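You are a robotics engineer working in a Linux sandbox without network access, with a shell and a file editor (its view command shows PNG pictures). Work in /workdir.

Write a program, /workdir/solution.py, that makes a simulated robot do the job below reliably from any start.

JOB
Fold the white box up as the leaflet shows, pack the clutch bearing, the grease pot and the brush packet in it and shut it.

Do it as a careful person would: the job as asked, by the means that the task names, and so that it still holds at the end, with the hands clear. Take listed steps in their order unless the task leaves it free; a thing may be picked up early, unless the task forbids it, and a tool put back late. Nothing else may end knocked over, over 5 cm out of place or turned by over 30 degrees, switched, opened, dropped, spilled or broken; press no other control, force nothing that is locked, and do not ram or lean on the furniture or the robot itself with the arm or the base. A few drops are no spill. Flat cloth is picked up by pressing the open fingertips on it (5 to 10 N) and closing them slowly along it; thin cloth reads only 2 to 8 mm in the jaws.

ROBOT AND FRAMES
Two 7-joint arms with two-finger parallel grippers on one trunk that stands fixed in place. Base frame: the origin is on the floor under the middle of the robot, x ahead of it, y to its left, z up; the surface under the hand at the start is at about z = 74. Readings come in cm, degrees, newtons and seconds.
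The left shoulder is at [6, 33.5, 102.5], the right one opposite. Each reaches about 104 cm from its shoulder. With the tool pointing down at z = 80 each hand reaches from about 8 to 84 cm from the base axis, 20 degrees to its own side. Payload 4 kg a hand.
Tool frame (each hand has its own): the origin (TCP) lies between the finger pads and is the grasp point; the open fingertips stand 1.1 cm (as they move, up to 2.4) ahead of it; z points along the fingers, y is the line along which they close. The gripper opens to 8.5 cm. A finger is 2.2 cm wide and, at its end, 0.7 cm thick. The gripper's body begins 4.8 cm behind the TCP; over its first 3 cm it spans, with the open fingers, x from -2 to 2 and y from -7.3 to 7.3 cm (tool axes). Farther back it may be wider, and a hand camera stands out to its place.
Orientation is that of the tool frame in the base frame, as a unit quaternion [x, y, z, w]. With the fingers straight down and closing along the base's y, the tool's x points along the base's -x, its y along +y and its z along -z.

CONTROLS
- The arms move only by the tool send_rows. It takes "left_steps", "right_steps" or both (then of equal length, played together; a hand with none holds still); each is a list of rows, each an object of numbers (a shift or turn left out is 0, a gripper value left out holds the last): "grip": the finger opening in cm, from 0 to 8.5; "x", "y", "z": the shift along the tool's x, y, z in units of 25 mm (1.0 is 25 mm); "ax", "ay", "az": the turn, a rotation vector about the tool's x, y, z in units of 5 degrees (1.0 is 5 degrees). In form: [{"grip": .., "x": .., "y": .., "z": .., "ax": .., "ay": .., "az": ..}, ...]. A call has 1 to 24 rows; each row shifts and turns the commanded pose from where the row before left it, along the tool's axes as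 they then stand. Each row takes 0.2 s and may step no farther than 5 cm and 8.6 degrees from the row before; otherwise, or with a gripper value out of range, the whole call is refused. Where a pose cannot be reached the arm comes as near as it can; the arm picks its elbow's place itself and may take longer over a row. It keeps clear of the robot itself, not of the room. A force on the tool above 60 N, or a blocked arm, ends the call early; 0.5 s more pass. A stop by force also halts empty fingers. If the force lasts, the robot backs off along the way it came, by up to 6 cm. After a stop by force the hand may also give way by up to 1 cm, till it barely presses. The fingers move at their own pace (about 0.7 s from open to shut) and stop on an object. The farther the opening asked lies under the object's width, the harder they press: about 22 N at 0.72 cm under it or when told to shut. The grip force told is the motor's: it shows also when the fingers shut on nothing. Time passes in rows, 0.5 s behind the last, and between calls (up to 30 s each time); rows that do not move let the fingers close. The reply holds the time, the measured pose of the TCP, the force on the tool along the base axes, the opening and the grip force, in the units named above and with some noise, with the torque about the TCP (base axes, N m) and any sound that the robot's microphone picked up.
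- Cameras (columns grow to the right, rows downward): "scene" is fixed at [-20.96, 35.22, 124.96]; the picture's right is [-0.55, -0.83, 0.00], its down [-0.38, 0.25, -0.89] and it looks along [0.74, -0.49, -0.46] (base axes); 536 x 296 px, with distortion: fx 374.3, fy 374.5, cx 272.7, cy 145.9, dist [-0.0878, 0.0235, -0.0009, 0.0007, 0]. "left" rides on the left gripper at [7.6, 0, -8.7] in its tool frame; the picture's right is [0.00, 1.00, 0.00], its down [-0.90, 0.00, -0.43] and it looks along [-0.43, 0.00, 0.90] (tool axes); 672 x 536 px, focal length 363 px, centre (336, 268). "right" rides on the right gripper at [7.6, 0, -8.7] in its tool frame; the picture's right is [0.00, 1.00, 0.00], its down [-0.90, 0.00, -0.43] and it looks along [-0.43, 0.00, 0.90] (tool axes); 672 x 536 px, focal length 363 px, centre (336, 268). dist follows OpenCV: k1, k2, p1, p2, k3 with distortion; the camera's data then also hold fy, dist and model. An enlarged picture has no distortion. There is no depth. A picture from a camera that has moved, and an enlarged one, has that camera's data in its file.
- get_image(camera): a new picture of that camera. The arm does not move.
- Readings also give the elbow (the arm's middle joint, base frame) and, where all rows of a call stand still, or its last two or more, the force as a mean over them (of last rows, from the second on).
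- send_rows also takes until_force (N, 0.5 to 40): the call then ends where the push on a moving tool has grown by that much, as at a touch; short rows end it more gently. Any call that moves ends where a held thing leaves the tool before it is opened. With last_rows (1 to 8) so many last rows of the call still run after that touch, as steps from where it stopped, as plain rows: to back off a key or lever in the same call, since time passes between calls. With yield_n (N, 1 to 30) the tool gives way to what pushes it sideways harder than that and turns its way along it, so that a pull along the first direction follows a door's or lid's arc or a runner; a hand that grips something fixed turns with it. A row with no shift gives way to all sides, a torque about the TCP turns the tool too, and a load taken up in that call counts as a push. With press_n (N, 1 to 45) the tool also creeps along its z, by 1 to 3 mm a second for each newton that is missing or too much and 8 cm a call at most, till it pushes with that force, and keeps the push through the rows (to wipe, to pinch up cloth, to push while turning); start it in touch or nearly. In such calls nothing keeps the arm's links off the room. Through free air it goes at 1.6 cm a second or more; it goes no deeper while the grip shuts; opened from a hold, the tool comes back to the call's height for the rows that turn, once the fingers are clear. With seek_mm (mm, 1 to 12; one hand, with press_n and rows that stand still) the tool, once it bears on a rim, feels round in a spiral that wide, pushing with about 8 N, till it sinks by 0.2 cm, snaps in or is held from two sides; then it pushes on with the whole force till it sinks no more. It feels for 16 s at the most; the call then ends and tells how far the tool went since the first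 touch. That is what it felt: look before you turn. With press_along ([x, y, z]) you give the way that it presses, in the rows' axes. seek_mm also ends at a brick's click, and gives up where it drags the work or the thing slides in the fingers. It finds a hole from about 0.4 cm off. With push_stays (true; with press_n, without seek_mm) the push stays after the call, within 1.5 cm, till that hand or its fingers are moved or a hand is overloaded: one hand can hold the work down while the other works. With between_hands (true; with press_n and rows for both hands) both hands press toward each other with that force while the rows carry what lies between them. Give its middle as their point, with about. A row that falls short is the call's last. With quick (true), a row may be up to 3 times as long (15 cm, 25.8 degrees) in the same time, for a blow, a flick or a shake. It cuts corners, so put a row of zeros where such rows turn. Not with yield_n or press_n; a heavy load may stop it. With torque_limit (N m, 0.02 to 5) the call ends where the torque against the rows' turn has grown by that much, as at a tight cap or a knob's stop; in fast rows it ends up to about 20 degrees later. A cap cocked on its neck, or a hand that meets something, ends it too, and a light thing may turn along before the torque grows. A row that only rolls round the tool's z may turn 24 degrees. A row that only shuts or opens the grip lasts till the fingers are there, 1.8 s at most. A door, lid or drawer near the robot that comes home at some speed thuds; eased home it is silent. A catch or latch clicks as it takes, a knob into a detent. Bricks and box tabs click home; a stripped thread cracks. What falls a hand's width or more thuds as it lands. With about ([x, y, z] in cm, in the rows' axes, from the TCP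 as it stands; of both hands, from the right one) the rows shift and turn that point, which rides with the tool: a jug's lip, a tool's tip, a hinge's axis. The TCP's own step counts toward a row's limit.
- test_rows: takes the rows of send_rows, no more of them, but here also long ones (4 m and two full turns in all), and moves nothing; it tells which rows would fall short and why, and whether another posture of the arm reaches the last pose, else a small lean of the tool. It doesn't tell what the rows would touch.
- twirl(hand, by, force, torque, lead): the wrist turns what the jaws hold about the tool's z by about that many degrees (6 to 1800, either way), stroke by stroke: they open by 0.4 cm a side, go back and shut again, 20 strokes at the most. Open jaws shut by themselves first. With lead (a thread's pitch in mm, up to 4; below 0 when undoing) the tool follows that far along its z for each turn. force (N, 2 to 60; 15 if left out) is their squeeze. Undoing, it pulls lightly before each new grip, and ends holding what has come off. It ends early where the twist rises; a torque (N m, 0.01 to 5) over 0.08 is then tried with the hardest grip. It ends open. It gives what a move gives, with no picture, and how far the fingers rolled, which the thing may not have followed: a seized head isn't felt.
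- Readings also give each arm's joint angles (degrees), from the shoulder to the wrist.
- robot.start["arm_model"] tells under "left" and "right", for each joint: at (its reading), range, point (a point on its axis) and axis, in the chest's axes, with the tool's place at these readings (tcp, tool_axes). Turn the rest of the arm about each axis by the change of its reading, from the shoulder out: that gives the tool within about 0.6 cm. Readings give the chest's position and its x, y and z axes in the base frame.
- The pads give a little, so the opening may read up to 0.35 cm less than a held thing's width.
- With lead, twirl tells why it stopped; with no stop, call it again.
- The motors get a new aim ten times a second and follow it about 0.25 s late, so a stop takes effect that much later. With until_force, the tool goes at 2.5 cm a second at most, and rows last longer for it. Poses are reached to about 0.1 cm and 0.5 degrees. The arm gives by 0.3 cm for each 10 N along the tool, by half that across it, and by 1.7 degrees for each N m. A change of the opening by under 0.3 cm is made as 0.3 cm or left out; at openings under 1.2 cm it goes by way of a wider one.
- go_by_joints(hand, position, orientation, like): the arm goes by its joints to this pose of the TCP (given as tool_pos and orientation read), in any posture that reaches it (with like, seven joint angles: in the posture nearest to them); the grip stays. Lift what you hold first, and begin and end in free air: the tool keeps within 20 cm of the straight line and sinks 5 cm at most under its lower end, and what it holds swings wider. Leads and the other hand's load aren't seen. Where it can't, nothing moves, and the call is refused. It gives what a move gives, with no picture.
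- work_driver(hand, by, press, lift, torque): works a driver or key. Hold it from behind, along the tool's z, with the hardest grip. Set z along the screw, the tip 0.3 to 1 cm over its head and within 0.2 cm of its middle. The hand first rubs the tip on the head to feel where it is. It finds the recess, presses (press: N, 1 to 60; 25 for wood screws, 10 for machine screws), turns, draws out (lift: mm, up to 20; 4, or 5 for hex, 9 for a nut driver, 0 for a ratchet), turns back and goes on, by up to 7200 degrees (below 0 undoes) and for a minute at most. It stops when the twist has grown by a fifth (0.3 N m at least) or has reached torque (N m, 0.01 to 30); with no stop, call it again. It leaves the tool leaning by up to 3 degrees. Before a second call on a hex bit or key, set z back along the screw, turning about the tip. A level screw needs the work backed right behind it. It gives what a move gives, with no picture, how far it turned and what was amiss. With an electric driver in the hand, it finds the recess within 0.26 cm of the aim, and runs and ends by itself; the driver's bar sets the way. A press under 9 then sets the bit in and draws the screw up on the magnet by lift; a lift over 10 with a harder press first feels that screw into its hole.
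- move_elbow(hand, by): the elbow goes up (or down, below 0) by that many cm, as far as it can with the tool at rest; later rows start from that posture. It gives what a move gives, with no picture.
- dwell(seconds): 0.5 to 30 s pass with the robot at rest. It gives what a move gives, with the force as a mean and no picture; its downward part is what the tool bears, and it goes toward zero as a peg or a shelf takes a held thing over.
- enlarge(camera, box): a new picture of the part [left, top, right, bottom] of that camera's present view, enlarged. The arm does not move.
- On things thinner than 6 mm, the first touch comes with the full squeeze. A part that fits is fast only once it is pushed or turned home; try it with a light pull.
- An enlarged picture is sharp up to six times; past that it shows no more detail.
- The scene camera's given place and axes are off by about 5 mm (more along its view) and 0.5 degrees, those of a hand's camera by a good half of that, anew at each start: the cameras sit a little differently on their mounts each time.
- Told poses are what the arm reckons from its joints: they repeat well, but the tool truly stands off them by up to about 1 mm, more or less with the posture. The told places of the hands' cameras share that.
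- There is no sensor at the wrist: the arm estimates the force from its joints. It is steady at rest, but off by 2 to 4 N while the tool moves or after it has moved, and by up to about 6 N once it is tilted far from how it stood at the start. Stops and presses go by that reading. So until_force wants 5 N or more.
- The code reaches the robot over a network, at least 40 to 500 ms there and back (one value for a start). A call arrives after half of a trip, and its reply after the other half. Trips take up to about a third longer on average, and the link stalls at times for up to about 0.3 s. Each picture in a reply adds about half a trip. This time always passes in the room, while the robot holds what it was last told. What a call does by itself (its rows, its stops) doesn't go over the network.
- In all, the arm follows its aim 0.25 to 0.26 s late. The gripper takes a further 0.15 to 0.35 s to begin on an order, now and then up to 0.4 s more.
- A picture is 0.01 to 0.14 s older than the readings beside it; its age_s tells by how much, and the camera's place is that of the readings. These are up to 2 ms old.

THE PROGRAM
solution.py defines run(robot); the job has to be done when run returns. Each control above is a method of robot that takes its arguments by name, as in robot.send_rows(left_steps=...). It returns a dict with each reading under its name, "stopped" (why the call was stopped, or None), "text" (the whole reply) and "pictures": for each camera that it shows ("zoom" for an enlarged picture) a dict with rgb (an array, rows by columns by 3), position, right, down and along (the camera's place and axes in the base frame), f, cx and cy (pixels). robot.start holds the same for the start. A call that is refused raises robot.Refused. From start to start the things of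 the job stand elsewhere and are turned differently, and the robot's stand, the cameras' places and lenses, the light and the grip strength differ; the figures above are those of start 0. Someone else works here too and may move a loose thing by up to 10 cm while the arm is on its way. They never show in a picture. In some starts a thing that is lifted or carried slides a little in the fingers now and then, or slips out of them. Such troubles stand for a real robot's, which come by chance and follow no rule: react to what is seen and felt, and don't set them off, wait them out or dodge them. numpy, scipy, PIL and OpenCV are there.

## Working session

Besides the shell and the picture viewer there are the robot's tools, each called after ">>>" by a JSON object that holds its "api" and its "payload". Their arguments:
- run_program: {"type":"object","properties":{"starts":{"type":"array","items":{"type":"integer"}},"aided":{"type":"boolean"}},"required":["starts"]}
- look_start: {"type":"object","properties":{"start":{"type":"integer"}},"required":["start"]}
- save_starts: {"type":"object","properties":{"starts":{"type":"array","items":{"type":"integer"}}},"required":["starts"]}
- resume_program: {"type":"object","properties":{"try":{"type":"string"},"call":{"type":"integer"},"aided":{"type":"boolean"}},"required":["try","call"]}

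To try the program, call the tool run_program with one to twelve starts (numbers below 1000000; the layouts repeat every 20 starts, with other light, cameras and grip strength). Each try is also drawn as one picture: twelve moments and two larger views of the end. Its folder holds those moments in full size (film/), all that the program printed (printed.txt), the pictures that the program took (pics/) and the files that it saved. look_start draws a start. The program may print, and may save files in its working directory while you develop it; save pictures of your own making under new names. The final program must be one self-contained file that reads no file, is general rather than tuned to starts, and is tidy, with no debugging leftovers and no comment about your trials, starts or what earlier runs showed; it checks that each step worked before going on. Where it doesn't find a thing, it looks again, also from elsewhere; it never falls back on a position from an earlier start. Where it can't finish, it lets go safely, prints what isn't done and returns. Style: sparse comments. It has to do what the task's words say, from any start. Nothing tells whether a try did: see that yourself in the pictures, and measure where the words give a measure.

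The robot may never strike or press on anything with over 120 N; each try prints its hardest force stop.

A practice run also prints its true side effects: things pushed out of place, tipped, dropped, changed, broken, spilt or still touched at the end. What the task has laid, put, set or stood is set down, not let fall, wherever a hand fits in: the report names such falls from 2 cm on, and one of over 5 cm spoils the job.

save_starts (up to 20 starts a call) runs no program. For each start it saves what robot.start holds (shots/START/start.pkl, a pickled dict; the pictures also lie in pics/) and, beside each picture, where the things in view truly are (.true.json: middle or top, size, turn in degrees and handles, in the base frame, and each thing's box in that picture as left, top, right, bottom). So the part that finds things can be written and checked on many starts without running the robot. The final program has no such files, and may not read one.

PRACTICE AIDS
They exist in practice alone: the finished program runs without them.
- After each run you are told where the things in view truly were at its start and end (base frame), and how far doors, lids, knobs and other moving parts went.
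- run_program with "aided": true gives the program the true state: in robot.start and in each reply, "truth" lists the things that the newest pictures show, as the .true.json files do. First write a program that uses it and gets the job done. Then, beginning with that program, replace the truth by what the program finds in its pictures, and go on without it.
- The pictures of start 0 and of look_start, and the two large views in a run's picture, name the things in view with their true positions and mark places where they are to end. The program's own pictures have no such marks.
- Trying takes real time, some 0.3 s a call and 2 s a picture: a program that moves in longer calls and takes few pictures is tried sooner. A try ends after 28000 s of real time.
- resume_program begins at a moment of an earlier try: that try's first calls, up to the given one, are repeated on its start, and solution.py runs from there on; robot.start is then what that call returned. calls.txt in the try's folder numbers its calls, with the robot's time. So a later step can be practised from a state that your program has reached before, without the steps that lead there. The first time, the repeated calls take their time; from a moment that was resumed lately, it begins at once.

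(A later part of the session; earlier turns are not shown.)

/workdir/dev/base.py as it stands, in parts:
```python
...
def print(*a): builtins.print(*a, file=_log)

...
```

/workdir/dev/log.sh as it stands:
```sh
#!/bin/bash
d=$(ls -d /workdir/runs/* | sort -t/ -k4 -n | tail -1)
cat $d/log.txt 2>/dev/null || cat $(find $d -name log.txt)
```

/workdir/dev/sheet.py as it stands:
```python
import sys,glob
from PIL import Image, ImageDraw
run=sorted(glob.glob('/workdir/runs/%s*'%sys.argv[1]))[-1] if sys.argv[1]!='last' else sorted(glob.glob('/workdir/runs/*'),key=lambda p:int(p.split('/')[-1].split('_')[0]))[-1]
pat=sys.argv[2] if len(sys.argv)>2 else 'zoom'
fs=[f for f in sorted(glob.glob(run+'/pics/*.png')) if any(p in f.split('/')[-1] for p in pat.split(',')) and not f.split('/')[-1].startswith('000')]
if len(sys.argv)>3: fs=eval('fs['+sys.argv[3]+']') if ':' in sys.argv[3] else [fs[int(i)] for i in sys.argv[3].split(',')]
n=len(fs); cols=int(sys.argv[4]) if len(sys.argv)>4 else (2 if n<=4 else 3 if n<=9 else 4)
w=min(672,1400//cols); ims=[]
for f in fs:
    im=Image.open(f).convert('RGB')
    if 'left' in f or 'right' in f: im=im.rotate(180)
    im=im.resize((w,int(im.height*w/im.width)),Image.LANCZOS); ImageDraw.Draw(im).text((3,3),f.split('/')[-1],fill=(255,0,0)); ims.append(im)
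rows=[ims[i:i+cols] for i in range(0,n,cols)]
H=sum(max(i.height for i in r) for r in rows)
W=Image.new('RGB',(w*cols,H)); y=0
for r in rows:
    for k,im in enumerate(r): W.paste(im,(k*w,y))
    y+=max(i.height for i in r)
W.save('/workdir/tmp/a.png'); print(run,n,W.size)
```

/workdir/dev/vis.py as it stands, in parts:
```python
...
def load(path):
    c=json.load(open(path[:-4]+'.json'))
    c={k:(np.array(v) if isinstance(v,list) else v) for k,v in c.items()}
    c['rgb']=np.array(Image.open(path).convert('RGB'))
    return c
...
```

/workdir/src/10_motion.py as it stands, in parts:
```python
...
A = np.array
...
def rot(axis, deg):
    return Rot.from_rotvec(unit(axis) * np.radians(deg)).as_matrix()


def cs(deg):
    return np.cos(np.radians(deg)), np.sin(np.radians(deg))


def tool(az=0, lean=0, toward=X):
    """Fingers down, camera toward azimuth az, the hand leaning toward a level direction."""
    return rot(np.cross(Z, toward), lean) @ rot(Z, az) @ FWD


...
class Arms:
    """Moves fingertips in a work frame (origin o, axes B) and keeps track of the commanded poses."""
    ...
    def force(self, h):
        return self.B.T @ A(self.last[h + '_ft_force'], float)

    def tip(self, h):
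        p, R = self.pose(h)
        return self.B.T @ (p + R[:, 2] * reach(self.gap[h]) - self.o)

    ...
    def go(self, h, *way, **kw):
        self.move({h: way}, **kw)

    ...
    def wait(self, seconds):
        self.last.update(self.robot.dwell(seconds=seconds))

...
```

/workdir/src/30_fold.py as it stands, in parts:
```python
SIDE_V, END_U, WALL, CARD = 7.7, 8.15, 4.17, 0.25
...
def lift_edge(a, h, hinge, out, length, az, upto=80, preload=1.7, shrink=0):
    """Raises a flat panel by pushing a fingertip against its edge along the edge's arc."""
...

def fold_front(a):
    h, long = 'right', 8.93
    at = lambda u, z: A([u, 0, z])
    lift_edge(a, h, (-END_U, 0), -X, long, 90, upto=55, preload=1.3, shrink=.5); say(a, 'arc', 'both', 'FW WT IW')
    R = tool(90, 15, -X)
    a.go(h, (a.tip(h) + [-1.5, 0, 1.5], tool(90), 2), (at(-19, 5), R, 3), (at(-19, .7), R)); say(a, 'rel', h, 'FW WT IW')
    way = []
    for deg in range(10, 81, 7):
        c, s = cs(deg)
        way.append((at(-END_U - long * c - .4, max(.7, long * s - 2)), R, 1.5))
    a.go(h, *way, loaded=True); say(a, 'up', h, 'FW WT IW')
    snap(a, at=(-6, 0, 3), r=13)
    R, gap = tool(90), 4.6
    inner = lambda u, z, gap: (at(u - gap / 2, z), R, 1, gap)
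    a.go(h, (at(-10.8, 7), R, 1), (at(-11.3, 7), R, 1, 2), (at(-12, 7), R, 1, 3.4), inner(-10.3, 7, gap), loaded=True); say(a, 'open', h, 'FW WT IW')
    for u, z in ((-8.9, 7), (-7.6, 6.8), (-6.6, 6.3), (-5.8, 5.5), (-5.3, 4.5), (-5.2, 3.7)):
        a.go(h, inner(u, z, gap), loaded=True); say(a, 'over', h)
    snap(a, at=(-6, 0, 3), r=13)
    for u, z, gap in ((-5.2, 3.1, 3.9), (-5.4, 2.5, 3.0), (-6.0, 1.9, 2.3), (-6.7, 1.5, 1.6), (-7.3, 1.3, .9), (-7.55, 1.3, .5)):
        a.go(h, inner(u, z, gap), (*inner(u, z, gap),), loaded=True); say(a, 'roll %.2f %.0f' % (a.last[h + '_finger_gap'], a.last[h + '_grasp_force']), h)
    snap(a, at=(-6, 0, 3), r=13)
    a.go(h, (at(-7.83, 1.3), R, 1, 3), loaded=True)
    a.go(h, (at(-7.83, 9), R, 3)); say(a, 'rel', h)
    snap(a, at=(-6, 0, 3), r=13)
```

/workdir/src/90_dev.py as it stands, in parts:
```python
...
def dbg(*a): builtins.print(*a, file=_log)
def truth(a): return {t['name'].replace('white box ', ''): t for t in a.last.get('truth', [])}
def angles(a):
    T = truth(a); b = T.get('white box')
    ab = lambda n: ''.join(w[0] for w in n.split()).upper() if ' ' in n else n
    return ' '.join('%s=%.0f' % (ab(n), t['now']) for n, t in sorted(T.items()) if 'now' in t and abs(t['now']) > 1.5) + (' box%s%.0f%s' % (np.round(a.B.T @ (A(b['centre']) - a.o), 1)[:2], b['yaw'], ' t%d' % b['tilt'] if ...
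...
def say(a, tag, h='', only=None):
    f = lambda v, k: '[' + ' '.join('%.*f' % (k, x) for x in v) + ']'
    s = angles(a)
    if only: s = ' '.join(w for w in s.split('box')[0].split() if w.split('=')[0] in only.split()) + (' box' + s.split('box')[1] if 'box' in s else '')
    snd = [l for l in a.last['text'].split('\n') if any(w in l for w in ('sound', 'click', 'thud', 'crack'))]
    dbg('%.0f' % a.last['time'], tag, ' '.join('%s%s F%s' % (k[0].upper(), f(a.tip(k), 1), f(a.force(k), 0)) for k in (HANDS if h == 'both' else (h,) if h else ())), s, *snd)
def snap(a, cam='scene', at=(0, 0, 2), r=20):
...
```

View /workdir/tmp/a.png

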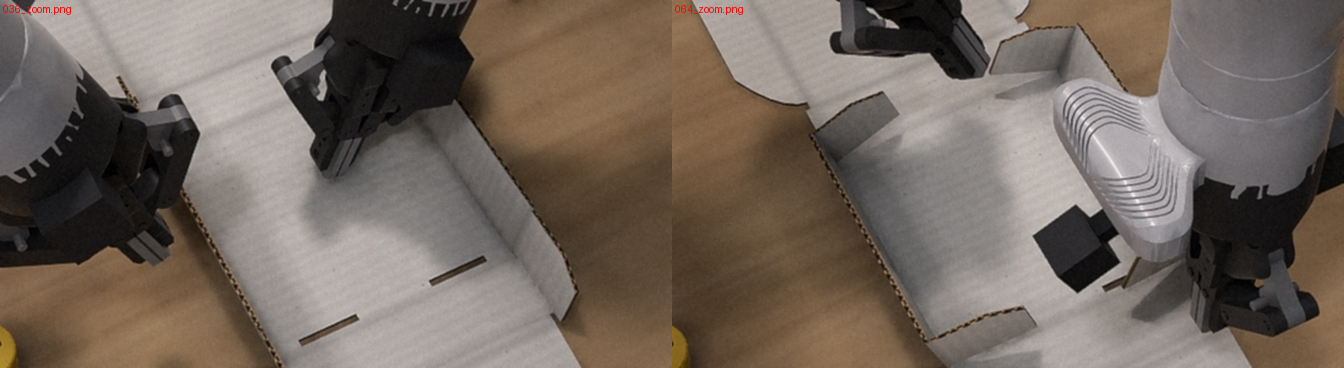

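>>> {"api": "resume_program", "payload": {"try": "017_start14", "call": 52, "aided": true}}

```text
start 14: the program ran to its end; ended at 185 s after 26 calls; force stops 0; side effects: spares box is still touched; picture: runs/018_start14/film.png
truly, at the start (base frame, cm): white box middle [46.1, 0.1, 74.1], turned -92.0 degrees; clutch bearing middle [38.1, 23.7, 74.9], turned -54.0 degrees; white box inside top [46.3, 0.1, 74.3], turned -92.0 degrees; grease pot middle [46.5, 22.3, 74.9], turned 89.0 degrees; brush packet middle [57.1, 21.8, 74.9], turned 11.0 degrees; white box right side middle [45.8, -9.7, 74.1], turned to 0.0 degrees (shut 90.0, open 0.0); white box right front ear middle [35.4, -9.4, 74.1], turned to -0.0 degrees (shut 90.0, open 0.0); red t-shirt middle [64.1, 52.9, 79.3], its own corners (two of the hem, then the upper outer ends) [[73.6, 50.2, 74.2], [68.7, 52.0, 74.1], [73.9, 61.1, 75.3], [71.9, 57.7, 74.4]], the middle of its top edge [61.6, 52.7, 83.3], 11% lying open; white box right back ear middle [56.0, -10.0, 74.1], turned to 0.0 degrees (shut 90.0, open 0.0); white box left side middle [46.4, 9.8, 74.1], turned to 0.0 degrees (shut 90.0, open 0.0); white box left back ear middle [56.6, 9.5, 74.1], turned to 0.0 degrees (shut 90.0, open 0.0); white box front wall middle [35.8, 0.4, 74.1], turned to -0.0 degrees (shut 90.0, open 0.0); white box wall top middle [33.4, 0.4, 74.1], turned to 0.0 degrees (shut 90.0, open 0.0); white box back wall middle [56.4, -0.2, 74.1], turned to -0.0 degrees (shut 90.0, open 0.0); white box left front ear middle [35.9, 10.1, 74.1], turned to -0.0 degrees (shut 90.0, open 0.0); white box inner wall middle [31.0, 0.5, 74.1], turned to 0.0 degrees (shut 90.0, open 0.0)
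truly, at the end (base frame, cm): white box middle [46.5, 0.0, 74.1], turned -91.0 degrees; clutch bearing middle [38.1, 23.7, 74.9], turned -54.0 degrees; white box inside top [46.7, 0.0, 74.3], turned -91.0 degrees; grease pot middle [46.5, 22.3, 74.9], turned 89.0 degrees; brush packet middle [57.1, 21.8, 74.9], turned 11.0 degrees; white box left back ear middle [54.7, 5.9, 76.8], turned to 83.4 degrees (shut 90.0, open 0.0); white box back wall middle [56.8, -0.2, 74.2], turned to 0.0 degrees (shut 90.0, open 0.0); white box right back ear middle [54.5, -6.2, 76.9], turned to 83.7 degrees (shut 90.0, open 0.0); white box left side middle [46.7, 8.3, 76.2], turned to 72.9 degrees (shut 90.0, open 0.0); white box left front ear middle [38.4, 6.0, 76.9], turned to 80.9 degrees (shut 90.0, open 0.0); white box right front ear middle [38.0, -5.7, 77.0], turned to 78.2 degrees (shut 90.0, open 0.0); white box right side middle [46.3, -8.3, 76.1], turned to 70.6 degrees (shut 90.0, open 0.0); white box front wall middle [36.2, 0.3, 74.2], turned to 0.0 degrees (shut 90.0, open 0.0); white box wall top middle [33.8, 0.3, 74.2], turned to 4.4 degrees (shut 90.0, open 0.0); white box inner wall middle [31.4, 0.4, 74.3], turned to -1.4 degrees (shut 90.0, open 0.0); white box lid middle [66.5, -0.4, 74.2], turned to -0.1 degrees (shut 90.0, open 0.0)
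truly, parts that move: white box right side turns from 90 (shut) to 0 (open) degrees: 0 at the start, 0 to 127 on the way, 70.6 at the end; white box right front ear turns from 90 (shut) to 0 (open) degrees: -0 at the start, -0 to 141.8 on the way, 78.2 at the end; white box right back ear turns from 90 (shut) to 0 (open) degrees: 0 at the start, 0 to 149.8 on the way, 83.7 at the end; white box left side turns from 90 (shut) to 0 (open) degrees: 0 at the start, 0 to 134.1 on the way, 72.9 at the end; white box left back ear turns from 90 (shut) to 0 (open) degrees: 0 at the start, -0.1 to 147.7 on the way, 83.4 at the end; white box front wall turns from 90 (shut) to 0 (open) degrees: -0 at the start, -0 to 0.1 on the way, 0 at the end; white box wall top turns from 90 (shut) to 0 (open) degrees: 0 at the start, -0.1 to 4.4 on the way, 4.4 at the end; white box back wall turns from 90 (shut) to 0 (open) degrees: -0 at the start, -0 to 0.1 on the way, 0 at the end
```

```bash
cd /workdir && sh dev/log.sh; python dev/sheet.py last zoom
```

```text
   z0 0.03 in [-17.4   -0.1    0.05] [-12.68  -1.17   3.2 ]
162 arc L[3.8 -0.2 0.7] F[-1 3 35] R[-13.1 -0.0 6.8] F[-2 -1 -0] WT=4 box[0.3 0. ]-91
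164 rel R[-19.0 -0.0 0.7] F[-2 -1 -0] WT=4 box[0.3 0. ]-91
167 up R[-10.0 -0.0 6.8] F[-2 -1 1] WT=4 box[0.3 0. ]-91
169 open R[-12.5 -0.1 7.0] F[0 -0 0] WT=4 box[0.3 0. ]-91
170 over R[-11.1 -0.0 7.0] F[-2 -1 0] LBE=83 LFE=81 LS=73 RBE=84 RFE=78 RS=71 WT=4 box[0.3 0. ]-91
171 over R[-9.8 -0.0 6.8] F[-1 -2 0] LBE=83 LFE=81 LS=73 RBE=84 RFE=78 RS=71 WT=4 box[0.3 0. ]-91
172 over R[-8.8 -0.0 6.3] F[-1 -1 -1] LBE=83 LFE=81 LS=73 RBE=84 RFE=78 RS=71 WT=4 box[0.3 0. ]-91
173 over R[-8.0 -0.1 5.4] F[-2 -0 -0] LBE=83 LFE=81 LS=73 RBE=84 RFE=78 RS=71 WT=4 box[0.3 0. ]-91
174 over R[-7.5 -0.0 4.4] F[-1 -0 0] LBE=83 LFE=81 LS=73 RBE=84 RFE=78 RS=71 WT=4 box[0.3 0. ]-91
174 over R[-7.5 -0.0 3.7] F[-1 -1 1] LBE=83 LFE=81 LS=73 RBE=84 RFE=78 RS=71 WT=4 box[0.3 0. ]-91
176 roll 3.95 0 R[-7.0 -0.1 3.1] F[-0 -1 0] LBE=83 LFE=81 LS=73 RBE=84 RFE=78 RS=71 WT=4 box[0.3 0. ]-91
177 roll 3.05 0 R[-6.8 -0.0 2.5] F[-1 -0 1] LBE=83 LFE=81 LS=73 RBE=84 RFE=78 RS=71 WT=4 box[0.3 0. ]-91
178 roll 2.35 0 R[-7.1 -0.0 1.9] F[-0 0 1] LBE=83 LFE=81 LS=73 RBE=84 RFE=78 RS=71 WT=4 box[0.3 0. ]-91
178 roll 1.65 0 R[-7.4 -0.0 1.5] F[-0 0 -0] LBE=83 LFE=81 LS=73 RBE=84 RFE=78 RS=71 WT=4 box[ 0.3 -0.1]-91
180 roll 0.88 0 R[-7.6 -0.0 1.3] F[-0 0 -1] LBE=83 LFE=81 LS=73 RBE=84 RFE=78 RS=71 WT=4 box[ 0.3 -0.1]-91
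182 roll 0.47 0 R[-7.7 -0.1 1.3] F[-0 0 -1] LBE=83 LFE=81 LS=73 RBE=84 RFE=78 RS=71 WT=4 box[ 0.3 -0.1]-91
185 rel R[-7.7 -0.0 8.9] F[0 -1 -1] LBE=83 LFE=81 LS=73 RBE=84 RFE=78 RS=71 WT=4 box[ 0.3 -0.1]-91
/workdir/runs/018_start14 4 (1344, 736)
```

```bash
cd /workdir && cat > dev/e2.py <<'E'
def run(robot):
    a = Arms(robot); a.o = A([46.2, .1, 74]); a.B = rot(Z, -1.2); a.gap = dict(left=0, right=0)
    h = 'right'; out = -X; hinge = (-8.15, 0); length = 8.93
    for az, lean, pre, n in ((90, -3, 1.3, 1),):
        R = tool(az, lean, out); half = .75
        at = lambda r, z: A([*hinge, z]) + out * (r + half)
        a.go(h, (at(length + .7, 5), R, 4.8, 0), (at(length + .7, .7), R, 3))
        a.go(h, (at(length + .7, -.8), R, .15), until_force=6)
        z0 = a.tip(h)[2]
        a.go(h, (at(length - pre, z0), R, .4), loaded=True)
        dbg('az %d lean %d pre %.2f z0 %.2f in %s %s |' % (az, lean, pre, z0, a.tip(h), a.force(h)))
        for z in np.arange(.3, 4.6, .3):
            a.go(h, (at(np.sqrt(length ** 2 - z * z) - pre, z0 + z), R, .15), loaded=True)
            T = truth(a)
            dbg('%.1f' % z, a.tip(h)[::2], a.force(h)[::2], [T[k]['now'] for k in ('front wall', 'wall top', 'inner wall')], T['white box']['centre'], T['white box']['tilt'])
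        a.go(h, (at(length + 1, 4.5), R, 2))
E
cat src/10_motion.py src/30_fold.py src/90_dev.py dev/e2.py > solution.py
```

```text
(no output)
```

>>> {"api": "resume_program", "payload": {"try": "017_start14", "call": 52, "aided": true}}

```text
start 14: the program ran to its end; ended at 174 s after 19 calls; force stops 0; side effects: spares box is still touched; picture: runs/019_start14/film.png
truly, at the start (base frame, cm): white box middle [46.1, 0.1, 74.1], turned -92.0 degrees; clutch bearing middle [38.1, 23.7, 74.9], turned -54.0 degrees; white box inside top [46.3, 0.1, 74.3], turned -92.0 degrees; grease pot middle [46.5, 22.3, 74.9], turned 89.0 degrees; brush packet middle [57.1, 21.8, 74.9], turned 11.0 degrees; white box right side middle [45.8, -9.7, 74.1], turned to 0.0 degrees (shut 90.0, open 0.0); white box right front ear middle [35.4, -9.4, 74.1], turned to -0.0 degrees (shut 90.0, open 0.0); red t-shirt middle [64.1, 52.9, 79.3], its own corners (two of the hem, then the upper outer ends) [[73.6, 50.2, 74.2], [68.7, 52.0, 74.1], [73.9, 61.1, 75.3], [71.9, 57.7, 74.4]], the middle of its top edge [61.6, 52.7, 83.3], 11% lying open; white box right back ear middle [56.0, -10.0, 74.1], turned to 0.0 degrees (shut 90.0, open 0.0); white box left side middle [46.4, 9.8, 74.1], turned to 0.0 degrees (shut 90.0, open 0.0); white box left back ear middle [56.6, 9.5, 74.1], turned to 0.0 degrees (shut 90.0, open 0.0); white box front wall middle [35.8, 0.4, 74.1], turned to -0.0 degrees (shut 90.0, open 0.0); white box wall top middle [33.4, 0.4, 74.1], turned to 0.0 degrees (shut 90.0, open 0.0); white box back wall middle [56.4, -0.2, 74.1], turned to -0.0 degrees (shut 90.0, open 0.0); white box left front ear middle [35.9, 10.1, 74.1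], turned to -0.0 degrees (shut 90.0, open 0.0); white box inner wall middle [31.0, 0.5, 74.1], turned to 0.0 degrees (shut 90.0, open 0.0)
truly, at the end (base frame, cm): white box middle [46.6, 0.1, 74.1], turned -91.0 degrees; clutch bearing middle [38.1, 23.7, 74.9], turned -54.0 degrees; white box inside top [46.8, 0.1, 74.3], turned -91.0 degrees; grease pot middle [46.5, 22.3, 74.9], turned 89.0 degrees; brush packet middle [57.1, 21.8, 74.9], turned 11.0 degrees; white box left back ear middle [54.8, 5.9, 76.8], turned to 83.4 degrees (shut 90.0, open 0.0); white box back wall middle [56.9, -0.2, 74.2], turned to 0.0 degrees (shut 90.0, open 0.0); white box inner wall middle [31.5, 0.4, 74.3], turned to -0.6 degrees (shut 90.0, open 0.0); white box right back ear middle [54.5, -6.2, 76.9], turned to 83.7 degrees (shut 90.0, open 0.0); white box left side middle [46.8, 8.3, 76.2], turned to 72.9 degrees (shut 90.0, open 0.0); white box wall top middle [33.9, 0.4, 74.3], turned to -0.9 degrees (shut 90.0, open 0.0); white box right side middle [46.4, -8.3, 76.1], turned to 70.6 degrees (shut 90.0, open 0.0); white box front wall middle [36.3, 0.3, 74.2], turned to 1.4 degrees (shut 90.0, open 0.0); white box right front ear middle [38.1, -5.7, 77.0], turned to 78.2 degrees (shut 90.0, open 0.0); white box left front ear middle [38.5, 6.0, 76.9], turned to 80.9 degrees (shut 90.0, open 0.0); white box lid middle [66.6, -0.4, 74.2], turned to -0.0 degrees (shut 90.0, open 0.0)
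truly, parts that move: white box right side turns from 90 (shut) to 0 (open) degrees: 0 at the start, 0 to 70.6 on the way, 70.6 at the end; white box right front ear turns from 90 (shut) to 0 (open) degrees: -0 at the start, -0 to 78.2 on the way, 78.2 at the end; white box right back ear turns from 90 (shut) to 0 (open) degrees: 0 at the start, 0 to 83.7 on the way, 83.7 at the end; white box left side turns from 90 (shut) to 0 (open) degrees: 0 at the start, 0 to 72.9 on the way, 72.9 at the end; white box left back ear turns from 90 (shut) to 0 (open) degrees: 0 at the start, 0 to 83.4 on the way, 83.4 at the end; white box front wall turns from 90 (shut) to 0 (open) degrees: -0 at the start, -0 to 16.5 on the way, 1.4 at the end; white box wall top turns from 90 (shut) to 0 (open) degrees: 0 at the start, -0.9 to 14.6 on the way, -0.9 at the end; white box back wall turns from 90 (shut) to 0 (open) degrees: -0 at the start, -0 to 0.1 on the way, 0 at the end
```

```bash
cd /workdir && sh dev/log.sh
```

```text
az 90 lean -3 pre 1.30 z0 0.02 in [-17.43  -0.06   0.04] [-12.94  -3.07   1.4 ] |
0.3 [-17.39   0.14] [-11.63  -0.8 ] [0.2, 0.6, 0.6] [46.4, 0.1, 74.1] 0
0.6 [-17.32   0.43] [-11.44  -0.4 ] [0.7, 2.0, 1.9] [46.4, 0.1, 74.1] 0
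0.9 [-17.24   0.72] [-11.13  -0.2 ] [1.1, 3.6, 3.5] [46.4, 0.1, 74.1] 0
1.2 [-17.16   1.14] [-8.95  0.8 ] [2.3, 5.2, 5.0] [46.5, 0.1, 74.1] 0
1.5 [-17.1    1.41] [-8.76  0.9 ] [3.4, 6.0, 5.6] [46.5, 0.1, 74.1] 0
1.8 [-17.02   1.71] [-8.74  1.  ] [4.2, 7.2, 6.7] [46.5, 0.1, 74.1] 0
2.1 [-16.89   2.02] [-8.94  1.2 ] [5.2, 8.5, 7.9] [46.5, 0.1, 74.1] 0
2.4 [-16.81   2.35] [-8.25  1.5 ] [6.8, 9.0, 8.3] [46.5, 0.1, 74.1] 0
2.7 [-16.69   2.63] [-7.94  2.1 ] [8.0, 9.9, 9.1] [46.6, 0.1, 74.1] 0
3.0 [-16.53   2.94] [-8.34  1.9 ] [9.1, 11.0, 10.1] [46.6, 0.1, 74.1] 0
3.3 [-16.4    3.25] [-7.18  1.2 ] [10.2, 12.2, 11.2] [46.6, 0.1, 74.1] 0
3.6 [-16.28   3.51] [-7.08  1.4 ] [11.8, 12.8, 11.6] [46.6, 0.1, 74.1] 0
3.9 [-16.09   3.83] [-7.26  1.1 ] [13.6, 13.4, 12.0] [46.6, 0.1, 74.1] 0
4.2 [-15.93   4.15] [-7.05  0.9 ] [14.9, 14.3, 12.8] [46.6, 0.1, 74.1] 0
4.5 [-15.71   4.43] [-7.15  1.1 ] [16.5, 14.6, 13.1] [46.6, 0.1, 74.1] 0
```

```bash
cd /workdir && python - <<'E'
s=open('/workdir/src/30_fold.py').read()
i=s.index('def fold_front')
s=s[:i]+'''def roll_pose(wall, roll, r, lean, gap):
    """The far fingertip on the outside of the inner wall, r from its crease, for these two fold angles."""
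    e = lambda deg: A([-cs(deg)[0], 0, cs(deg)[1]])
    R = tool(90, lean, -X)
    far, back, n = R[:, 1], -R[:, 2], e(wall + roll - 90)
    stand = max(-n @ (far * y + back * b) for y, b in ((-.37, 0), (.37, 0), (.85, .65)))
    p = A([-END_U, 0, CARD / 2]) + 4.25 * e(wall) + .65 * e(wall + roll / 2) + r * e(wall + roll) + (stand + CARD / 2) * n
    return p - far * (gap / 2 + .37), R, 1, gap


def fold_front(a):
    h = 'right'
    at = lambda u, z: A([u, 0, z])
    lift_edge(a, h, (-12.65, 0), -X, 4.43, 90, upto=95, preload=1.45); say(a, 'arc', 'both', 'FW WT IW')
    a.wait(3)
    R = tool(90, 20, -X)
    a.go(h, (a.tip(h) + [-1, 0, 1.5], tool(90), 2), (at(-18.5, 5), R, 3), (at(-18.5, .45), R)); say(a, 'rel', h, 'FW WT IW')
    if truth(a)['wall top']['now'] < 5: return
    for w in ((at(-17.0, .45), R, .5), (at(-16.4, 1.3), R, .5), (at(-15.6, 2.4), R, .5), roll_pose(15, 55, 2.6, 20, 0), roll_pose(28, 55, 2.3, 20, 0), roll_pose(40, 55, 2.1, 20, 0),
              roll_pose(45, 55, 2.1, 20, 2), roll_pose(52, 58, 2.1, 20, 3.6), roll_pose(65, 65, 2.1, 20, 3.6), roll_pose(77, 75, 2.1, 20, 3.6), roll_pose(87, 88, 2.2, 20, 3.6),
              roll_pose(90, 105, 2.3, 20, 3.6)):
        a.go(h, w, loaded=True); say(a, 'up %.2f' % a.last[h + '_finger_gap'], h, 'FW WT IW LS RS LFE RFE')
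    snap(a, at=(-6, 0, 3), r=13)
    for w in ((90, 120, 2.4, 15, 3.0), (90, 135, 2.6, 10, 2.5), (90, 150, 2.8, 5, 2.1), (90, 165, 2.9, 2, 1.5), (90, 180, 3, 0, .9), (90, 184, 3, 0, .5)):
        a.go(h, *[roll_pose(*w)] * 3, loaded=True); say(a, 'roll %.2f %.0f' % (a.last[h + '_finger_gap'], a.last[h + '_grasp_force']), h, 'FW WT IW LS RS LFE RFE')
    snap(a, at=(-6, 0, 3), r=13)
    R = tool(90)
    a.go(h, (a.tip(h), R, 1, 3), loaded=True)
    a.go(h, (at(-7.83, 9), R, 3)); say(a, 'rel', h)
    snap(a, at=(-6, 0, 3), r=13)
'''
open('/workdir/src/30_fold.py','w').write(s)
E
cat > dev/e2.py <<'E'
def run(robot):
    a = Arms(robot); a.o = A([46.3, .1, 74]); a.B = rot(Z, -1.2); a.gap = dict(left=0, right=0)
    a.sc = __import__('pickle').load(open('/workdir/shots/14/start.pkl', 'rb'))['pictures']['scene']
    fold_front(a)
E
cat src/10_motion.py src/30_fold.py src/90_dev.py dev/e2.py > solution.py
```

```text
(no output)
```

>>> {"api": "resume_program", "payload": {"try": "017_start14", "call": 52, "aided": true}}

```text
start 14: the program ran to its end; ended at 192 s after 30 calls; force stops 0; side effects: spares box is still touched; picture: runs/020_start14/film.png
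truly, at the start (base frame, cm): white box middle [46.1, 0.1, 74.1], turned -92.0 degrees; clutch bearing middle [38.1, 23.7, 74.9], turned -54.0 degrees; white box inside top [46.3, 0.1, 74.3], turned -92.0 degrees; grease pot middle [46.5, 22.3, 74.9], turned 89.0 degrees; brush packet middle [57.1, 21.8, 74.9], turned 11.0 degrees; white box right side middle [45.8, -9.7, 74.1], turned to 0.0 degrees (shut 90.0, open 0.0); white box right front ear middle [35.4, -9.4, 74.1], turned to -0.0 degrees (shut 90.0, open 0.0); red t-shirt middle [64.1, 52.9, 79.3], its own corners (two of the hem, then the upper outer ends) [[73.6, 50.2, 74.2], [68.7, 52.0, 74.1], [73.9, 61.1, 75.3], [71.9, 57.7, 74.4]], the middle of its top edge [61.6, 52.7, 83.3], 11% lying open; white box right back ear middle [56.0, -10.0, 74.1], turned to 0.0 degrees (shut 90.0, open 0.0); white box left side middle [46.4, 9.8, 74.1], turned to 0.0 degrees (shut 90.0, open 0.0); white box left back ear middle [56.6, 9.5, 74.1], turned to 0.0 degrees (shut 90.0, open 0.0); white box front wall middle [35.8, 0.4, 74.1], turned to -0.0 degrees (shut 90.0, open 0.0); white box wall top middle [33.4, 0.4, 74.1], turned to 0.0 degrees (shut 90.0, open 0.0); white box back wall middle [56.4, -0.2, 74.1], turned to -0.0 degrees (shut 90.0, open 0.0); white box left front ear middle [35.9, 10.1, 74.1], turned to -0.0 degrees (shut 90.0, open 0.0); white box inner wall middle [31.0, 0.5, 74.1], turned to 0.0 degrees (shut 90.0, open 0.0)
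truly, at the end (base frame, cm): white box middle [46.6, 0.1, 74.1], turned -91.0 degrees; clutch bearing middle [38.1, 23.7, 74.9], turned -54.0 degrees; white box inside top [46.8, 0.1, 74.3], turned -91.0 degrees; grease pot middle [46.5, 22.3, 74.9], turned 89.0 degrees; brush packet middle [57.1, 21.8, 74.9], turned 11.0 degrees; white box left back ear middle [54.8, 5.9, 76.8], turned to 83.3 degrees (shut 90.0, open 0.0); white box back wall middle [56.9, -0.2, 74.2], turned to 0.0 degrees (shut 90.0, open 0.0); white box right back ear middle [54.6, -6.2, 76.9], turned to 83.6 degrees (shut 90.0, open 0.0); white box inner wall middle [35.0, 0.3, 77.5], turned to 4.1 degrees (shut 90.0, open 0.0); white box left side middle [46.8, 8.3, 76.2], turned to 72.9 degrees (shut 90.0, open 0.0); white box left front ear middle [38.5, 6.0, 76.9], turned to 81.0 degrees (shut 90.0, open 0.0); white box right front ear middle [38.1, -5.7, 77.0], turned to 78.2 degrees (shut 90.0, open 0.0); white box right side middle [46.5, -8.3, 76.1], turned to 70.6 degrees (shut 90.0, open 0.0); white box wall top middle [34.4, 0.3, 75.2], turned to 91.4 degrees (shut 90.0, open 0.0); white box front wall middle [36.4, 0.3, 74.5], turned to 9.0 degrees (shut 90.0, open 0.0); white box lid middle [66.6, -0.3, 74.2], turned to -0.0 degrees (shut 90.0, open 0.0)
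truly, parts that move: white box right side turns from 90 (shut) to 0 (open) degrees: 0 at the start, 0 to 70.6 on the way, 70.6 at the end; white box right front ear turns from 90 (shut) to 0 (open) degrees: -0 at the start, -0 to 106.6 on the way, 78.2 at the end; white box right back ear turns from 90 (shut) to 0 (open) degrees: 0 at the start, 0 to 83.7 on the way, 83.6 at the end; white box left side turns from 90 (shut) to 0 (open) degrees: 0 at the start, 0 to 72.9 on the way, 72.9 at the end; white box left back ear turns from 90 (shut) to 0 (open) degrees: 0 at the start, 0 to 83.4 on the way, 83.3 at the end; white box front wall turns from 90 (shut) to 0 (open) degrees: -0 at the start, -0.1 to 22.4 on the way, 9 at the end; white box wall top turns from 90 (shut) to 0 (open) degrees: 0 at the start, 0 to 157.1 on the way, 91.4 at the end; white box back wall turns from 90 (shut) to 0 (open) degrees: -0 at the start, -0 to -0 on the way, 0 at the end
```

```bash
cd /workdir && sh dev/log.sh; python dev/sheet.py last zoom
```

```text
   z0 0.03 in [-17.33  -0.06   0.05] [-14.86  -1.91   2.3 ]
161 arc L[3.8 -0.2 0.7] F[1 4 34] R[-13.1 -0.0 4.7] F[-5 -4 9] IW=15 WT=71 box[0.3 0. ]-91
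167 rel R[-18.4 -0.0 0.4] F[-1 1 1] IW=2 WT=38 box[0.3 0. ]-91
169 up 0.00 R[-16.9 -0.0 0.4] F[-2 1 0] IW=2 LFE=81 LS=73 RFE=78 RS=71 WT=38 box[0.3 0. ]-91
170 up 0.00 R[-16.3 0.0 1.2] F[-2 0 1] IW=3 LFE=81 LS=73 RFE=78 RS=71 WT=38 box[0.3 0. ]-91
172 up 0.00 R[-15.6 -0.0 2.3] F[-2 1 -1] FW=4 IW=5 LFE=81 LS=73 RFE=78 RS=71 WT=46 box[0.3 0. ]-91
173 up 0.00 R[-14.8 -0.1 3.6] F[-3 1 -0] FW=9 IW=6 LFE=81 LS=73 RFE=78 RS=71 WT=52 box[0.3 0. ]-91
174 up 0.00 R[-13.7 -0.0 4.7] F[-4 1 0] FW=7 IW=9 LFE=81 LS=73 RFE=78 RS=71 WT=62 box[0.3 0. ]-91
175 up 0.00 R[-12.4 -0.0 5.4] F[-3 2 -0] FW=15 IW=10 LFE=81 LS=73 RFE=78 RS=71 WT=68 box[0.3 0. ]-91
176 up 2.00 R[-12.7 -0.0 5.4] F[-2 1 0] FW=18 IW=11 LFE=81 LS=73 RFE=78 RS=71 WT=71 box[0.3 0. ]-91
177 up 3.60 R[-12.5 -0.0 5.4] F[-2 -0 1] FW=22 IW=11 LFE=81 LS=73 RFE=78 RS=71 WT=76 box[0.3 0. ]-91
178 up 3.65 R[-10.7 -0.0 5.7] F[-3 0 0] FW=12 IW=7 LFE=81 LS=73 RFE=78 RS=71 WT=67 box[0.3 0. ]-91
179 up 3.60 R[-9.1 -0.0 5.2] F[-2 0 1] FW=11 IW=11 LFE=81 LS=73 RFE=78 RS=71 WT=90 box[0.3 0. ]-91
180 up 3.60 R[-7.8 -0.0 4.5] F[-1 -1 1] FW=12 IW=11 LFE=82 LS=73 RFE=82 RS=71 WT=112 box[0.3 0. ]-91
181 up 3.60 R[-7.3 -0.0 3.8] F[-1 0 2] FW=8 IW=11 LFE=88 LS=73 RFE=88 RS=71 WT=126 box[0.3 0. ]-91
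182 roll 3.05 1 R[-7.1 -0.0 3.3] F[-1 -1 2] FW=12 IW=11 LFE=96 LS=73 RFE=95 RS=71 WT=132 box[0.3 0. ]-91
184 roll 2.55 0 R[-7.0 -0.0 2.8] F[0 -2 3] FW=11 IW=11 LFE=99 LS=73 RFE=99 RS=71 WT=139 box[0.3 0. ]-91
185 roll 2.15 1 R[-7.1 -0.0 2.2] F[-1 1 3] FW=9 IW=11 LFE=102 LS=73 RFE=101 RS=71 WT=146 box[0.3 0. ]-91
186 roll 1.48 1 R[-7.4 -0.0 1.7] F[-2 -1 3] FW=6 IW=11 LFE=103 LS=73 RFE=103 RS=71 WT=152 box[0.3 0. ]-91
187 roll 0.95 0 R[-7.7 -0.1 1.5] F[1 -0 4] FW=4 IW=11 LFE=104 LS=73 RFE=103 RS=71 WT=155 box[0.3 0. ]-91
189 roll 0.55 0 R[-7.8 -0.0 1.3] F[-0 2 3] FW=5 IW=10 LFE=107 LS=73 RFE=107 RS=71 WT=157 box[0.3 0. ]-91
192 rel R[-7.8 0.0 8.9] F[-1 -2 -1] FW=9 IW=4 LBE=83 LFE=81 LS=73 RBE=84 RFE=78 RS=71 WT=92 box[0.3 0. ]-91
/workdir/runs/020_start14 3 (1344, 736)
```

```bash
cd /workdir && python - <<'E'
s=open('/workdir/src/30_fold.py').read()
i=s.index('def fold_front')
s=s[:i]+'''def raise_front(a):
    """One fingertip lifts the edge a little by friction; the other ducks under it and carries it up."""
    h, gap, long = 'right', 3, 8.93
    edge = lambda r, deg: A([-END_U - r * cs(deg)[0], 0, r * cs(deg)[1]])
    turn = lambda yaw, roll, lean: rot(Z, yaw) @ tool(0, lean, -X) @ rot(X, roll)
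    first, second = A([1.1, 1.85, 0]), A([1.1, -1.85, -1.4])
    at = lambda p, R, on, step=1: (p - Y * (R @ on)[1] * -1 - R @ on, R, step, gap)
    R = turn(9, 0, -3)
    a.go(h, at(edge(long + 1, 0) + 6 * Z, R, first, 4.8), at(edge(long + 1, 0) + .7 * Z, R, first, 3))
    a.go(h, at(edge(long + 1, 0) - .8 * Z, R, first, .15), until_force=6)
    z0 = (a.tip(h) + R @ first)[2] * Z
    for w in (at(edge(long - .9, 0) + z0, R, first, .4), at(edge(long - .9, 15) + z0, R, first, .3), at(edge(long - .8, 15) + z0, turn(9, 22, 20), first),
              at(edge(long - .7, 15) + z0, turn(0, 22, 20), first), at(edge(long - .6, 15) + z0, turn(-9, 22, 20), second),
              *[at(edge(long - .4, d), turn(-9, 22, 20), second) for d in (22, 30, 40, 50, 60, 70)]):
        a.go(h, w, loaded=True); say(a, 'lift', h, 'FW WT IW')
    snap(a, at=(-10, 0, 3), r=13)
    R = tool(0, 12, -X)
    low = A([1.1, 0, 0])
    for w in (at(A([-10.3, 0, 3.6]), R, low), at(A([-9, 0, 3.4]), R, low), at(A([-8.2, 0, 3.3]), R, low), at(A([-7.7, 0, 3.3]), R, low)):
        a.go(h, w, loaded=True); say(a, 'push', h, 'FW WT IW LS RS LFE RFE')
    a.wait(3)
    a.go(h, at(A([-13, 0, 3]), R, low), at(A([-17, 0, 6]), R, low, 3)); say(a, 'rel', h, 'FW WT IW LS RS LFE RFE')


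def fold_front(a):
    h = 'right'
    at = lambda u, z: A([u, 0, z])
    raise_front(a)
    if truth(a)['front wall']['now'] < 25: return
    a.go(h, (at(-19, 6), tool(90), 3, 3.6), roll_pose(38, 0, 2.3, 15, 3.6))
    for w in ((55, 0, 2.3), (70, 0, 2.3), (90, 0, 2.3), (92, 25, 2.3), (92, 50, 2.3), (92, 70, 2.3), (92, 90, 2.3), (90, 105, 2.3)):
        a.go(h, roll_pose(*w, 15, 3.6), loaded=True); say(a, 'up %.2f' % a.last[h + '_finger_gap'], h, 'FW WT IW LS RS LFE RFE')
'''+s[s.index("    snap(a, at=(-6, 0, 3), r=13)\n    for w in ((90, 120"):]
open('/workdir/src/30_fold.py','w').write(s)
E
cat src/10_motion.py src/30_fold.py > /tmp/t.py; cat >> /tmp/t.py <<'E'
np.set_printoptions(precision=2,suppress=True)
turn = lambda yaw, roll, lean: rot(Z, yaw) @ tool(0, lean, -X) @ rot(X, roll)
A1,B1=A([1.1,1.85,0]),A([1.1,-1.85,0]);S=A([1.1,-1.85,-1.4])
for t in ((9,0,-3),(9,22,20),(0,22,20),(-9,22,20),(9,-22,20)):
    R=turn(*t); print(t,R@A1,R@B1,R@S)
E
python /tmp/t.py
```

```text
(9, 0, -3) [ 1.37 -1.66 -0.06] [ 0.8   2.   -0.06] [0.87 2.01 1.34]
(9, 22, 20) [ 1.52 -1.5  -0.28] [0.52 1.82 1.03] [0.16 1.23 2.25]
(0, 22, 20) [ 1.27 -1.72 -0.28] [0.8  1.72 1.03] [0.35 1.19 2.25]
(-9, 22, 20) [ 0.99 -1.89 -0.28] [1.06 1.57 1.03] [0.53 1.12 2.25]
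(9, -22, 20) [ 1.06 -1.57  1.03] [ 0.99  1.89 -0.28] [0.47 2.34 0.94]
```

```bash
cd /workdir && sed -i 's/turn(9, 22, 20)/turn(9, -25, 20)/; s/turn(0, 22, 20)/turn(0, -25, 20)/; s/turn(-9, 22, 20)/turn(-9, -25, 20)/g; s/h, gap, long = .right., 3, 8.93/h, gap, long = "right", 2.6, 8.93/; s/first, second = .*/first, second = A([1.1, 1.65, 0]), A([1.1, -1.65, -1.5])/; s/(p - Y \* (R @ on)\[1\] \* -1 - R @ on, R, step, gap)/(p - (R @ on) * [1, 0, 1] - .25 * Y, R, step, gap)/' src/30_fold.py; cat src/10_motion.py src/30_fold.py src/90_dev.py dev/e2.py > solution.py
```

```text
(no output)
```

>>> {"api": "resume_program", "payload": {"try": "017_start14", "call": 52, "aided": true}}

```text
start 14: the program ran to its end; ended at 205 s after 40 calls; force stops 0; side effects: spares box is still touched; picture: runs/021_start14/film.png
truly, at the start (base frame, cm): white box middle [46.1, 0.1, 74.1], turned -92.0 degrees; clutch bearing middle [38.1, 23.7, 74.9], turned -54.0 degrees; white box inside top [46.3, 0.1, 74.3], turned -92.0 degrees; grease pot middle [46.5, 22.3, 74.9], turned 89.0 degrees; brush packet middle [57.1, 21.8, 74.9], turned 11.0 degrees; white box right side middle [45.8, -9.7, 74.1], turned to 0.0 degrees (shut 90.0, open 0.0); white box right front ear middle [35.4, -9.4, 74.1], turned to -0.0 degrees (shut 90.0, open 0.0); red t-shirt middle [64.1, 52.9, 79.3], its own corners (two of the hem, then the upper outer ends) [[73.6, 50.2, 74.2], [68.7, 52.0, 74.1], [73.9, 61.1, 75.3], [71.9, 57.7, 74.4]], the middle of its top edge [61.6, 52.7, 83.3], 11% lying open; white box right back ear middle [56.0, -10.0, 74.1], turned to 0.0 degrees (shut 90.0, open 0.0); white box left side middle [46.4, 9.8, 74.1], turned to 0.0 degrees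 (shut 90.0, open 0.0); white box left back ear middle [56.6, 9.5, 74.1], turned to 0.0 degrees (shut 90.0, open 0.0); white box front wall middle [35.8, 0.4, 74.1], turned to -0.0 degrees (shut 90.0, open 0.0); white box wall top middle [33.4, 0.4, 74.1], turned to 0.0 degrees (shut 90.0, open 0.0); white box back wall middle [56.4, -0.2, 74.1], turned to -0.0 degrees (shut 90.0, open 0.0); white box left front ear middle [35.9, 10.1, 74.1], turned to -0.0 degrees (shut 90.0, open 0.0); white box inner wall middle [31.0, 0.5, 74.1], turned to 0.0 degrees (shut 90.0, open 0.0)
truly, at the end (base frame, cm): white box middle [46.5, 0.0, 74.1], turned -91.0 degrees; clutch bearing middle [38.1, 23.7, 74.9], turned -54.0 degrees; white box inside top [46.7, 0.0, 74.3], turned -91.0 degrees; grease pot middle [46.5, 22.3, 74.9], turned 89.0 degrees; brush packet middle [57.1, 21.8, 74.9], turned 11.0 degrees; white box inner wall middle [36.5, 0.2, 80.5], turned to 1.5 degrees (shut 90.0, open 0.0); white box back wall middle [56.8, -0.2, 74.2], turned to 0.0 degrees (shut 90.0, open 0.0); white box left back ear middle [54.7, 6.0, 76.9], turned to 83.4 degrees (shut 90.0, open 0.0); white box wall top middle [36.2, 0.2, 78.1], turned to 36.6 degrees (shut 90.0, open 0.0); white box right back ear middle [54.5, -6.2, 76.9], turned to 83.7 degrees (shut 90.0, open 0.0); white box left side middle [46.7, 8.4, 76.2], turned to 71.0 degrees (shut 90.0, open 0.0); white box front wall middle [37.3, 0.2, 76.0], turned to 58.6 degrees (shut 90.0, open 0.0); white box left front ear middle [38.5, 6.0, 77.0], turned to 82.1 degrees (shut 90.0, open 0.0); white box right front ear middle [38.3, -5.7, 77.0], turned to 82.2 degrees (shut 90.0, open 0.0); white box right side middle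 [46.4, -8.3, 76.2], turned to 71.2 degrees (shut 90.0, open 0.0); white box lid middle [66.6, -0.3, 74.2], turned to -0.0 degrees (shut 90.0, open 0.0)
truly, parts that move: white box right side turns from 90 (shut) to 0 (open) degrees: 0 at the start, 0 to 72.9 on the way, 71.2 at the end; white box right front ear turns from 90 (shut) to 0 (open) degrees: -0 at the start, -0 to 143.1 on the way, 82.2 at the end; white box right back ear turns from 90 (shut) to 0 (open) degrees: 0 at the start, 0 to 83.7 on the way, 83.7 at the end; white box left side turns from 90 (shut) to 0 (open) degrees: 0 at the start, 0 to 72.9 on the way, 71 at the end; white box left back ear turns from 90 (shut) to 0 (open) degrees: 0 at the start, 0 to 83.4 on the way, 83.4 at the end; white box front wall turns from 90 (shut) to 0 (open) degrees: -0 at the start, -0 to 101.9 on the way, 58.6 at the end; white box wall top turns from 90 (shut) to 0 (open) degrees: 0 at the start, 0 to 68.6 on the way, 36.6 at the end; white box back wall turns from 90 (shut) to 0 (open) degrees: -0 at the start, -0 to 0.1 on the way, 0 at the end
```

```bash
cd /workdir && sh dev/log.sh; python dev/sheet.py last zoom
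```

```text
156 lift R[-18.4 -0.3 0.2] F[-15 -3 5]  box[0. 0.]-91
158 lift R[-17.9 -0.4 2.1] F[-12 -2 1] FW=4 IW=8 WT=9 box[0.1 0. ]-91
159 lift R[-17.5 -0.4 1.2] F[-11 -1 4] FW=3 IW=10 WT=11 box[0.1 0. ]-91
160 lift R[-17.4 -0.2 1.2] F[-11 2 3] FW=4 IW=9 WT=10 box[0.2 0. ]-91
161 lift R[-17.7 -0.1 1.3] F[-9 3 2] FW=5 IW=9 WT=9 box[0.2 0. ]-91
162 lift R[-17.5 -0.1 2.2] F[-7 3 1] FW=11 IW=9 WT=10 box[0.2 0. ]-91
163 lift R[-16.9 -0.2 3.3] F[-6 3 2] FW=17 IW=10 WT=12 box[0.2 0. ]-91
164 lift R[-16.0 -0.2 4.5] F[-5 2 0] FW=27 IW=11 WT=13 box[ 0.2 -0.1]-91
165 lift R[-14.8 -0.3 5.5] F[-5 2 1] FW=38 IW=11 WT=12 box[ 0.2 -0.1]-91
166 lift R[-13.5 -0.4 6.4] F[-4 1 2] FW=51 IW=9 WT=10 box[ 0.2 -0.1]-91
167 lift R[-12.1 -0.4 7.0] F[-4 1 1] FW=64 IW=6 WT=8 box[ 0.2 -0.1]-91
168 push R[-11.8 0.5 4.5] F[-13 5 20] FW=57 IW=8 LFE=81 LS=73 RFE=78 RS=71 WT=12 box[ 0.2 -0.1]-91
  ! stopped stopped in row 2 (right hand): the held thing left the tool; the commanded pose is now the measured one
170 push R[-10.0 0.5 5.1] F[-4 -0 1] FW=80 LFE=86 LS=73 RFE=86 RS=71 box[ 0.2 -0.1]-91
171 push R[-9.4 -0.1 3.1] F[-5 1 3] FW=86 LFE=88 LS=73 RFE=88 RS=71 box[ 0.2 -0.1]-91
172 push R[-9.0 -0.1 3.1] F[-7 2 4] FW=93 LFE=99 LS=73 RFE=98 RS=71 box[ 0.2 -0.1]-91
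178 rel R[-17.9 -0.2 5.8] F[0 -1 -1] FW=51 LFE=81 LS=73 RFE=78 RS=71 box[ 0.2 -0.1]-91
183 up 3.60 R[-15.3 0.1 4.8] F[-1 -0 1] FW=57 LFE=81 LS=73 RFE=78 RS=71 box[ 0.2 -0.1]-91
184 up 3.60 R[-13.6 0.1 5.9] F[-1 0 0] FW=69 LFE=82 LS=73 RFE=81 RS=71 WT=2 box[ 0.2 -0.1]-91
185 up 3.60 R[-10.9 0.1 6.7] F[-2 0 -0] FW=87 IW=2 LFE=89 LS=73 RFE=88 RS=71 WT=3 box[ 0.2 -0.1]-91
186 up 3.55 R[-9.2 0.1 6.6] F[-4 0 0] FW=95 IW=6 LFE=108 LS=73 RFE=106 RS=70 WT=8 box[ 0.2 -0.1]-91
187 up 3.60 R[-8.1 0.1 6.2] F[-5 -1 4] FW=98 IW=12 LFE=122 LS=72 RFE=117 RS=70 WT=16 box[ 0.2 -0.1]-91
188 up 3.67 R[-7.4 0.1 5.5] F[-3 -0 7] FW=100 IW=12 LFE=128 LS=70 RFE=124 RS=68 WT=26 box[ 0.2 -0.1]-91
189 up 3.67 R[-7.0 0.1 4.9] F[-3 0 10] FW=101 IW=12 LFE=129 LS=69 RFE=128 RS=68 WT=46 box[ 0.2 -0.1]-91
190 up 3.73 R[-7.0 0.2 4.7] F[-3 -1 16] FW=102 IW=12 LFE=132 LS=69 RFE=133 RS=69 WT=48 box[ 0.2 -0.1]-91
191 roll 3.20 5 R[-6.5 0.1 4.6] F[-2 -4 23] FW=102 IW=10 LFE=137 LS=71 RFE=138 RS=71 WT=53 box[ 0.2 -0.1]-91
192 roll 2.67 10 R[-6.0 0.1 4.6] F[3 -6 32] FW=101 IW=9 LFE=140 LS=72 RFE=140 RS=72 WT=59 box[ 0.2 -0.1]-91
  ! stopped stopped in row 2 (right hand): the held thing left the tool; the commanded pose is now the measured one
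194 roll 2.25 0 R[-5.9 0.2 4.9] F[-2 -1 4] FW=99 IW=7 LFE=133 LS=72 RFE=133 RS=73 WT=58 box[ 0.2 -0.1]-91
  ! stopped stopped in row 6 (right hand): the held thing left the tool; the commanded pose is now the measured one
197 roll 2.20 18 R[-6.8 0.4 3.7] F[-5 -1 5] FW=100 LFE=133 LS=71 RFE=136 RS=72 WT=50 box[ 0.2 -0.1]-91
198 roll 2.20 29 R[-6.7 0.4 3.4] F[2 -4 41] FW=102 IW=-5 LFE=140 LS=72 RFE=140 RS=72 WT=65 box[ 0.2 -0.1]-91
201 roll 2.20 28 R[-6.7 0.4 3.4] F[3 -4 40] FW=101 IW=-6 LFE=143 LS=72 RFE=143 RS=72 WT=68 box[ 0.2 -0.1]-91
204 rel R[-7.7 -0.1 8.8] F[-1 -1 -2] FW=59 LBE=83 LFE=82 LS=71 RBE=84 RFE=82 RS=71 WT=37 box[ 0.2 -0.1]-91
/workdir/runs/021_start14 4 (1344, 736)
```

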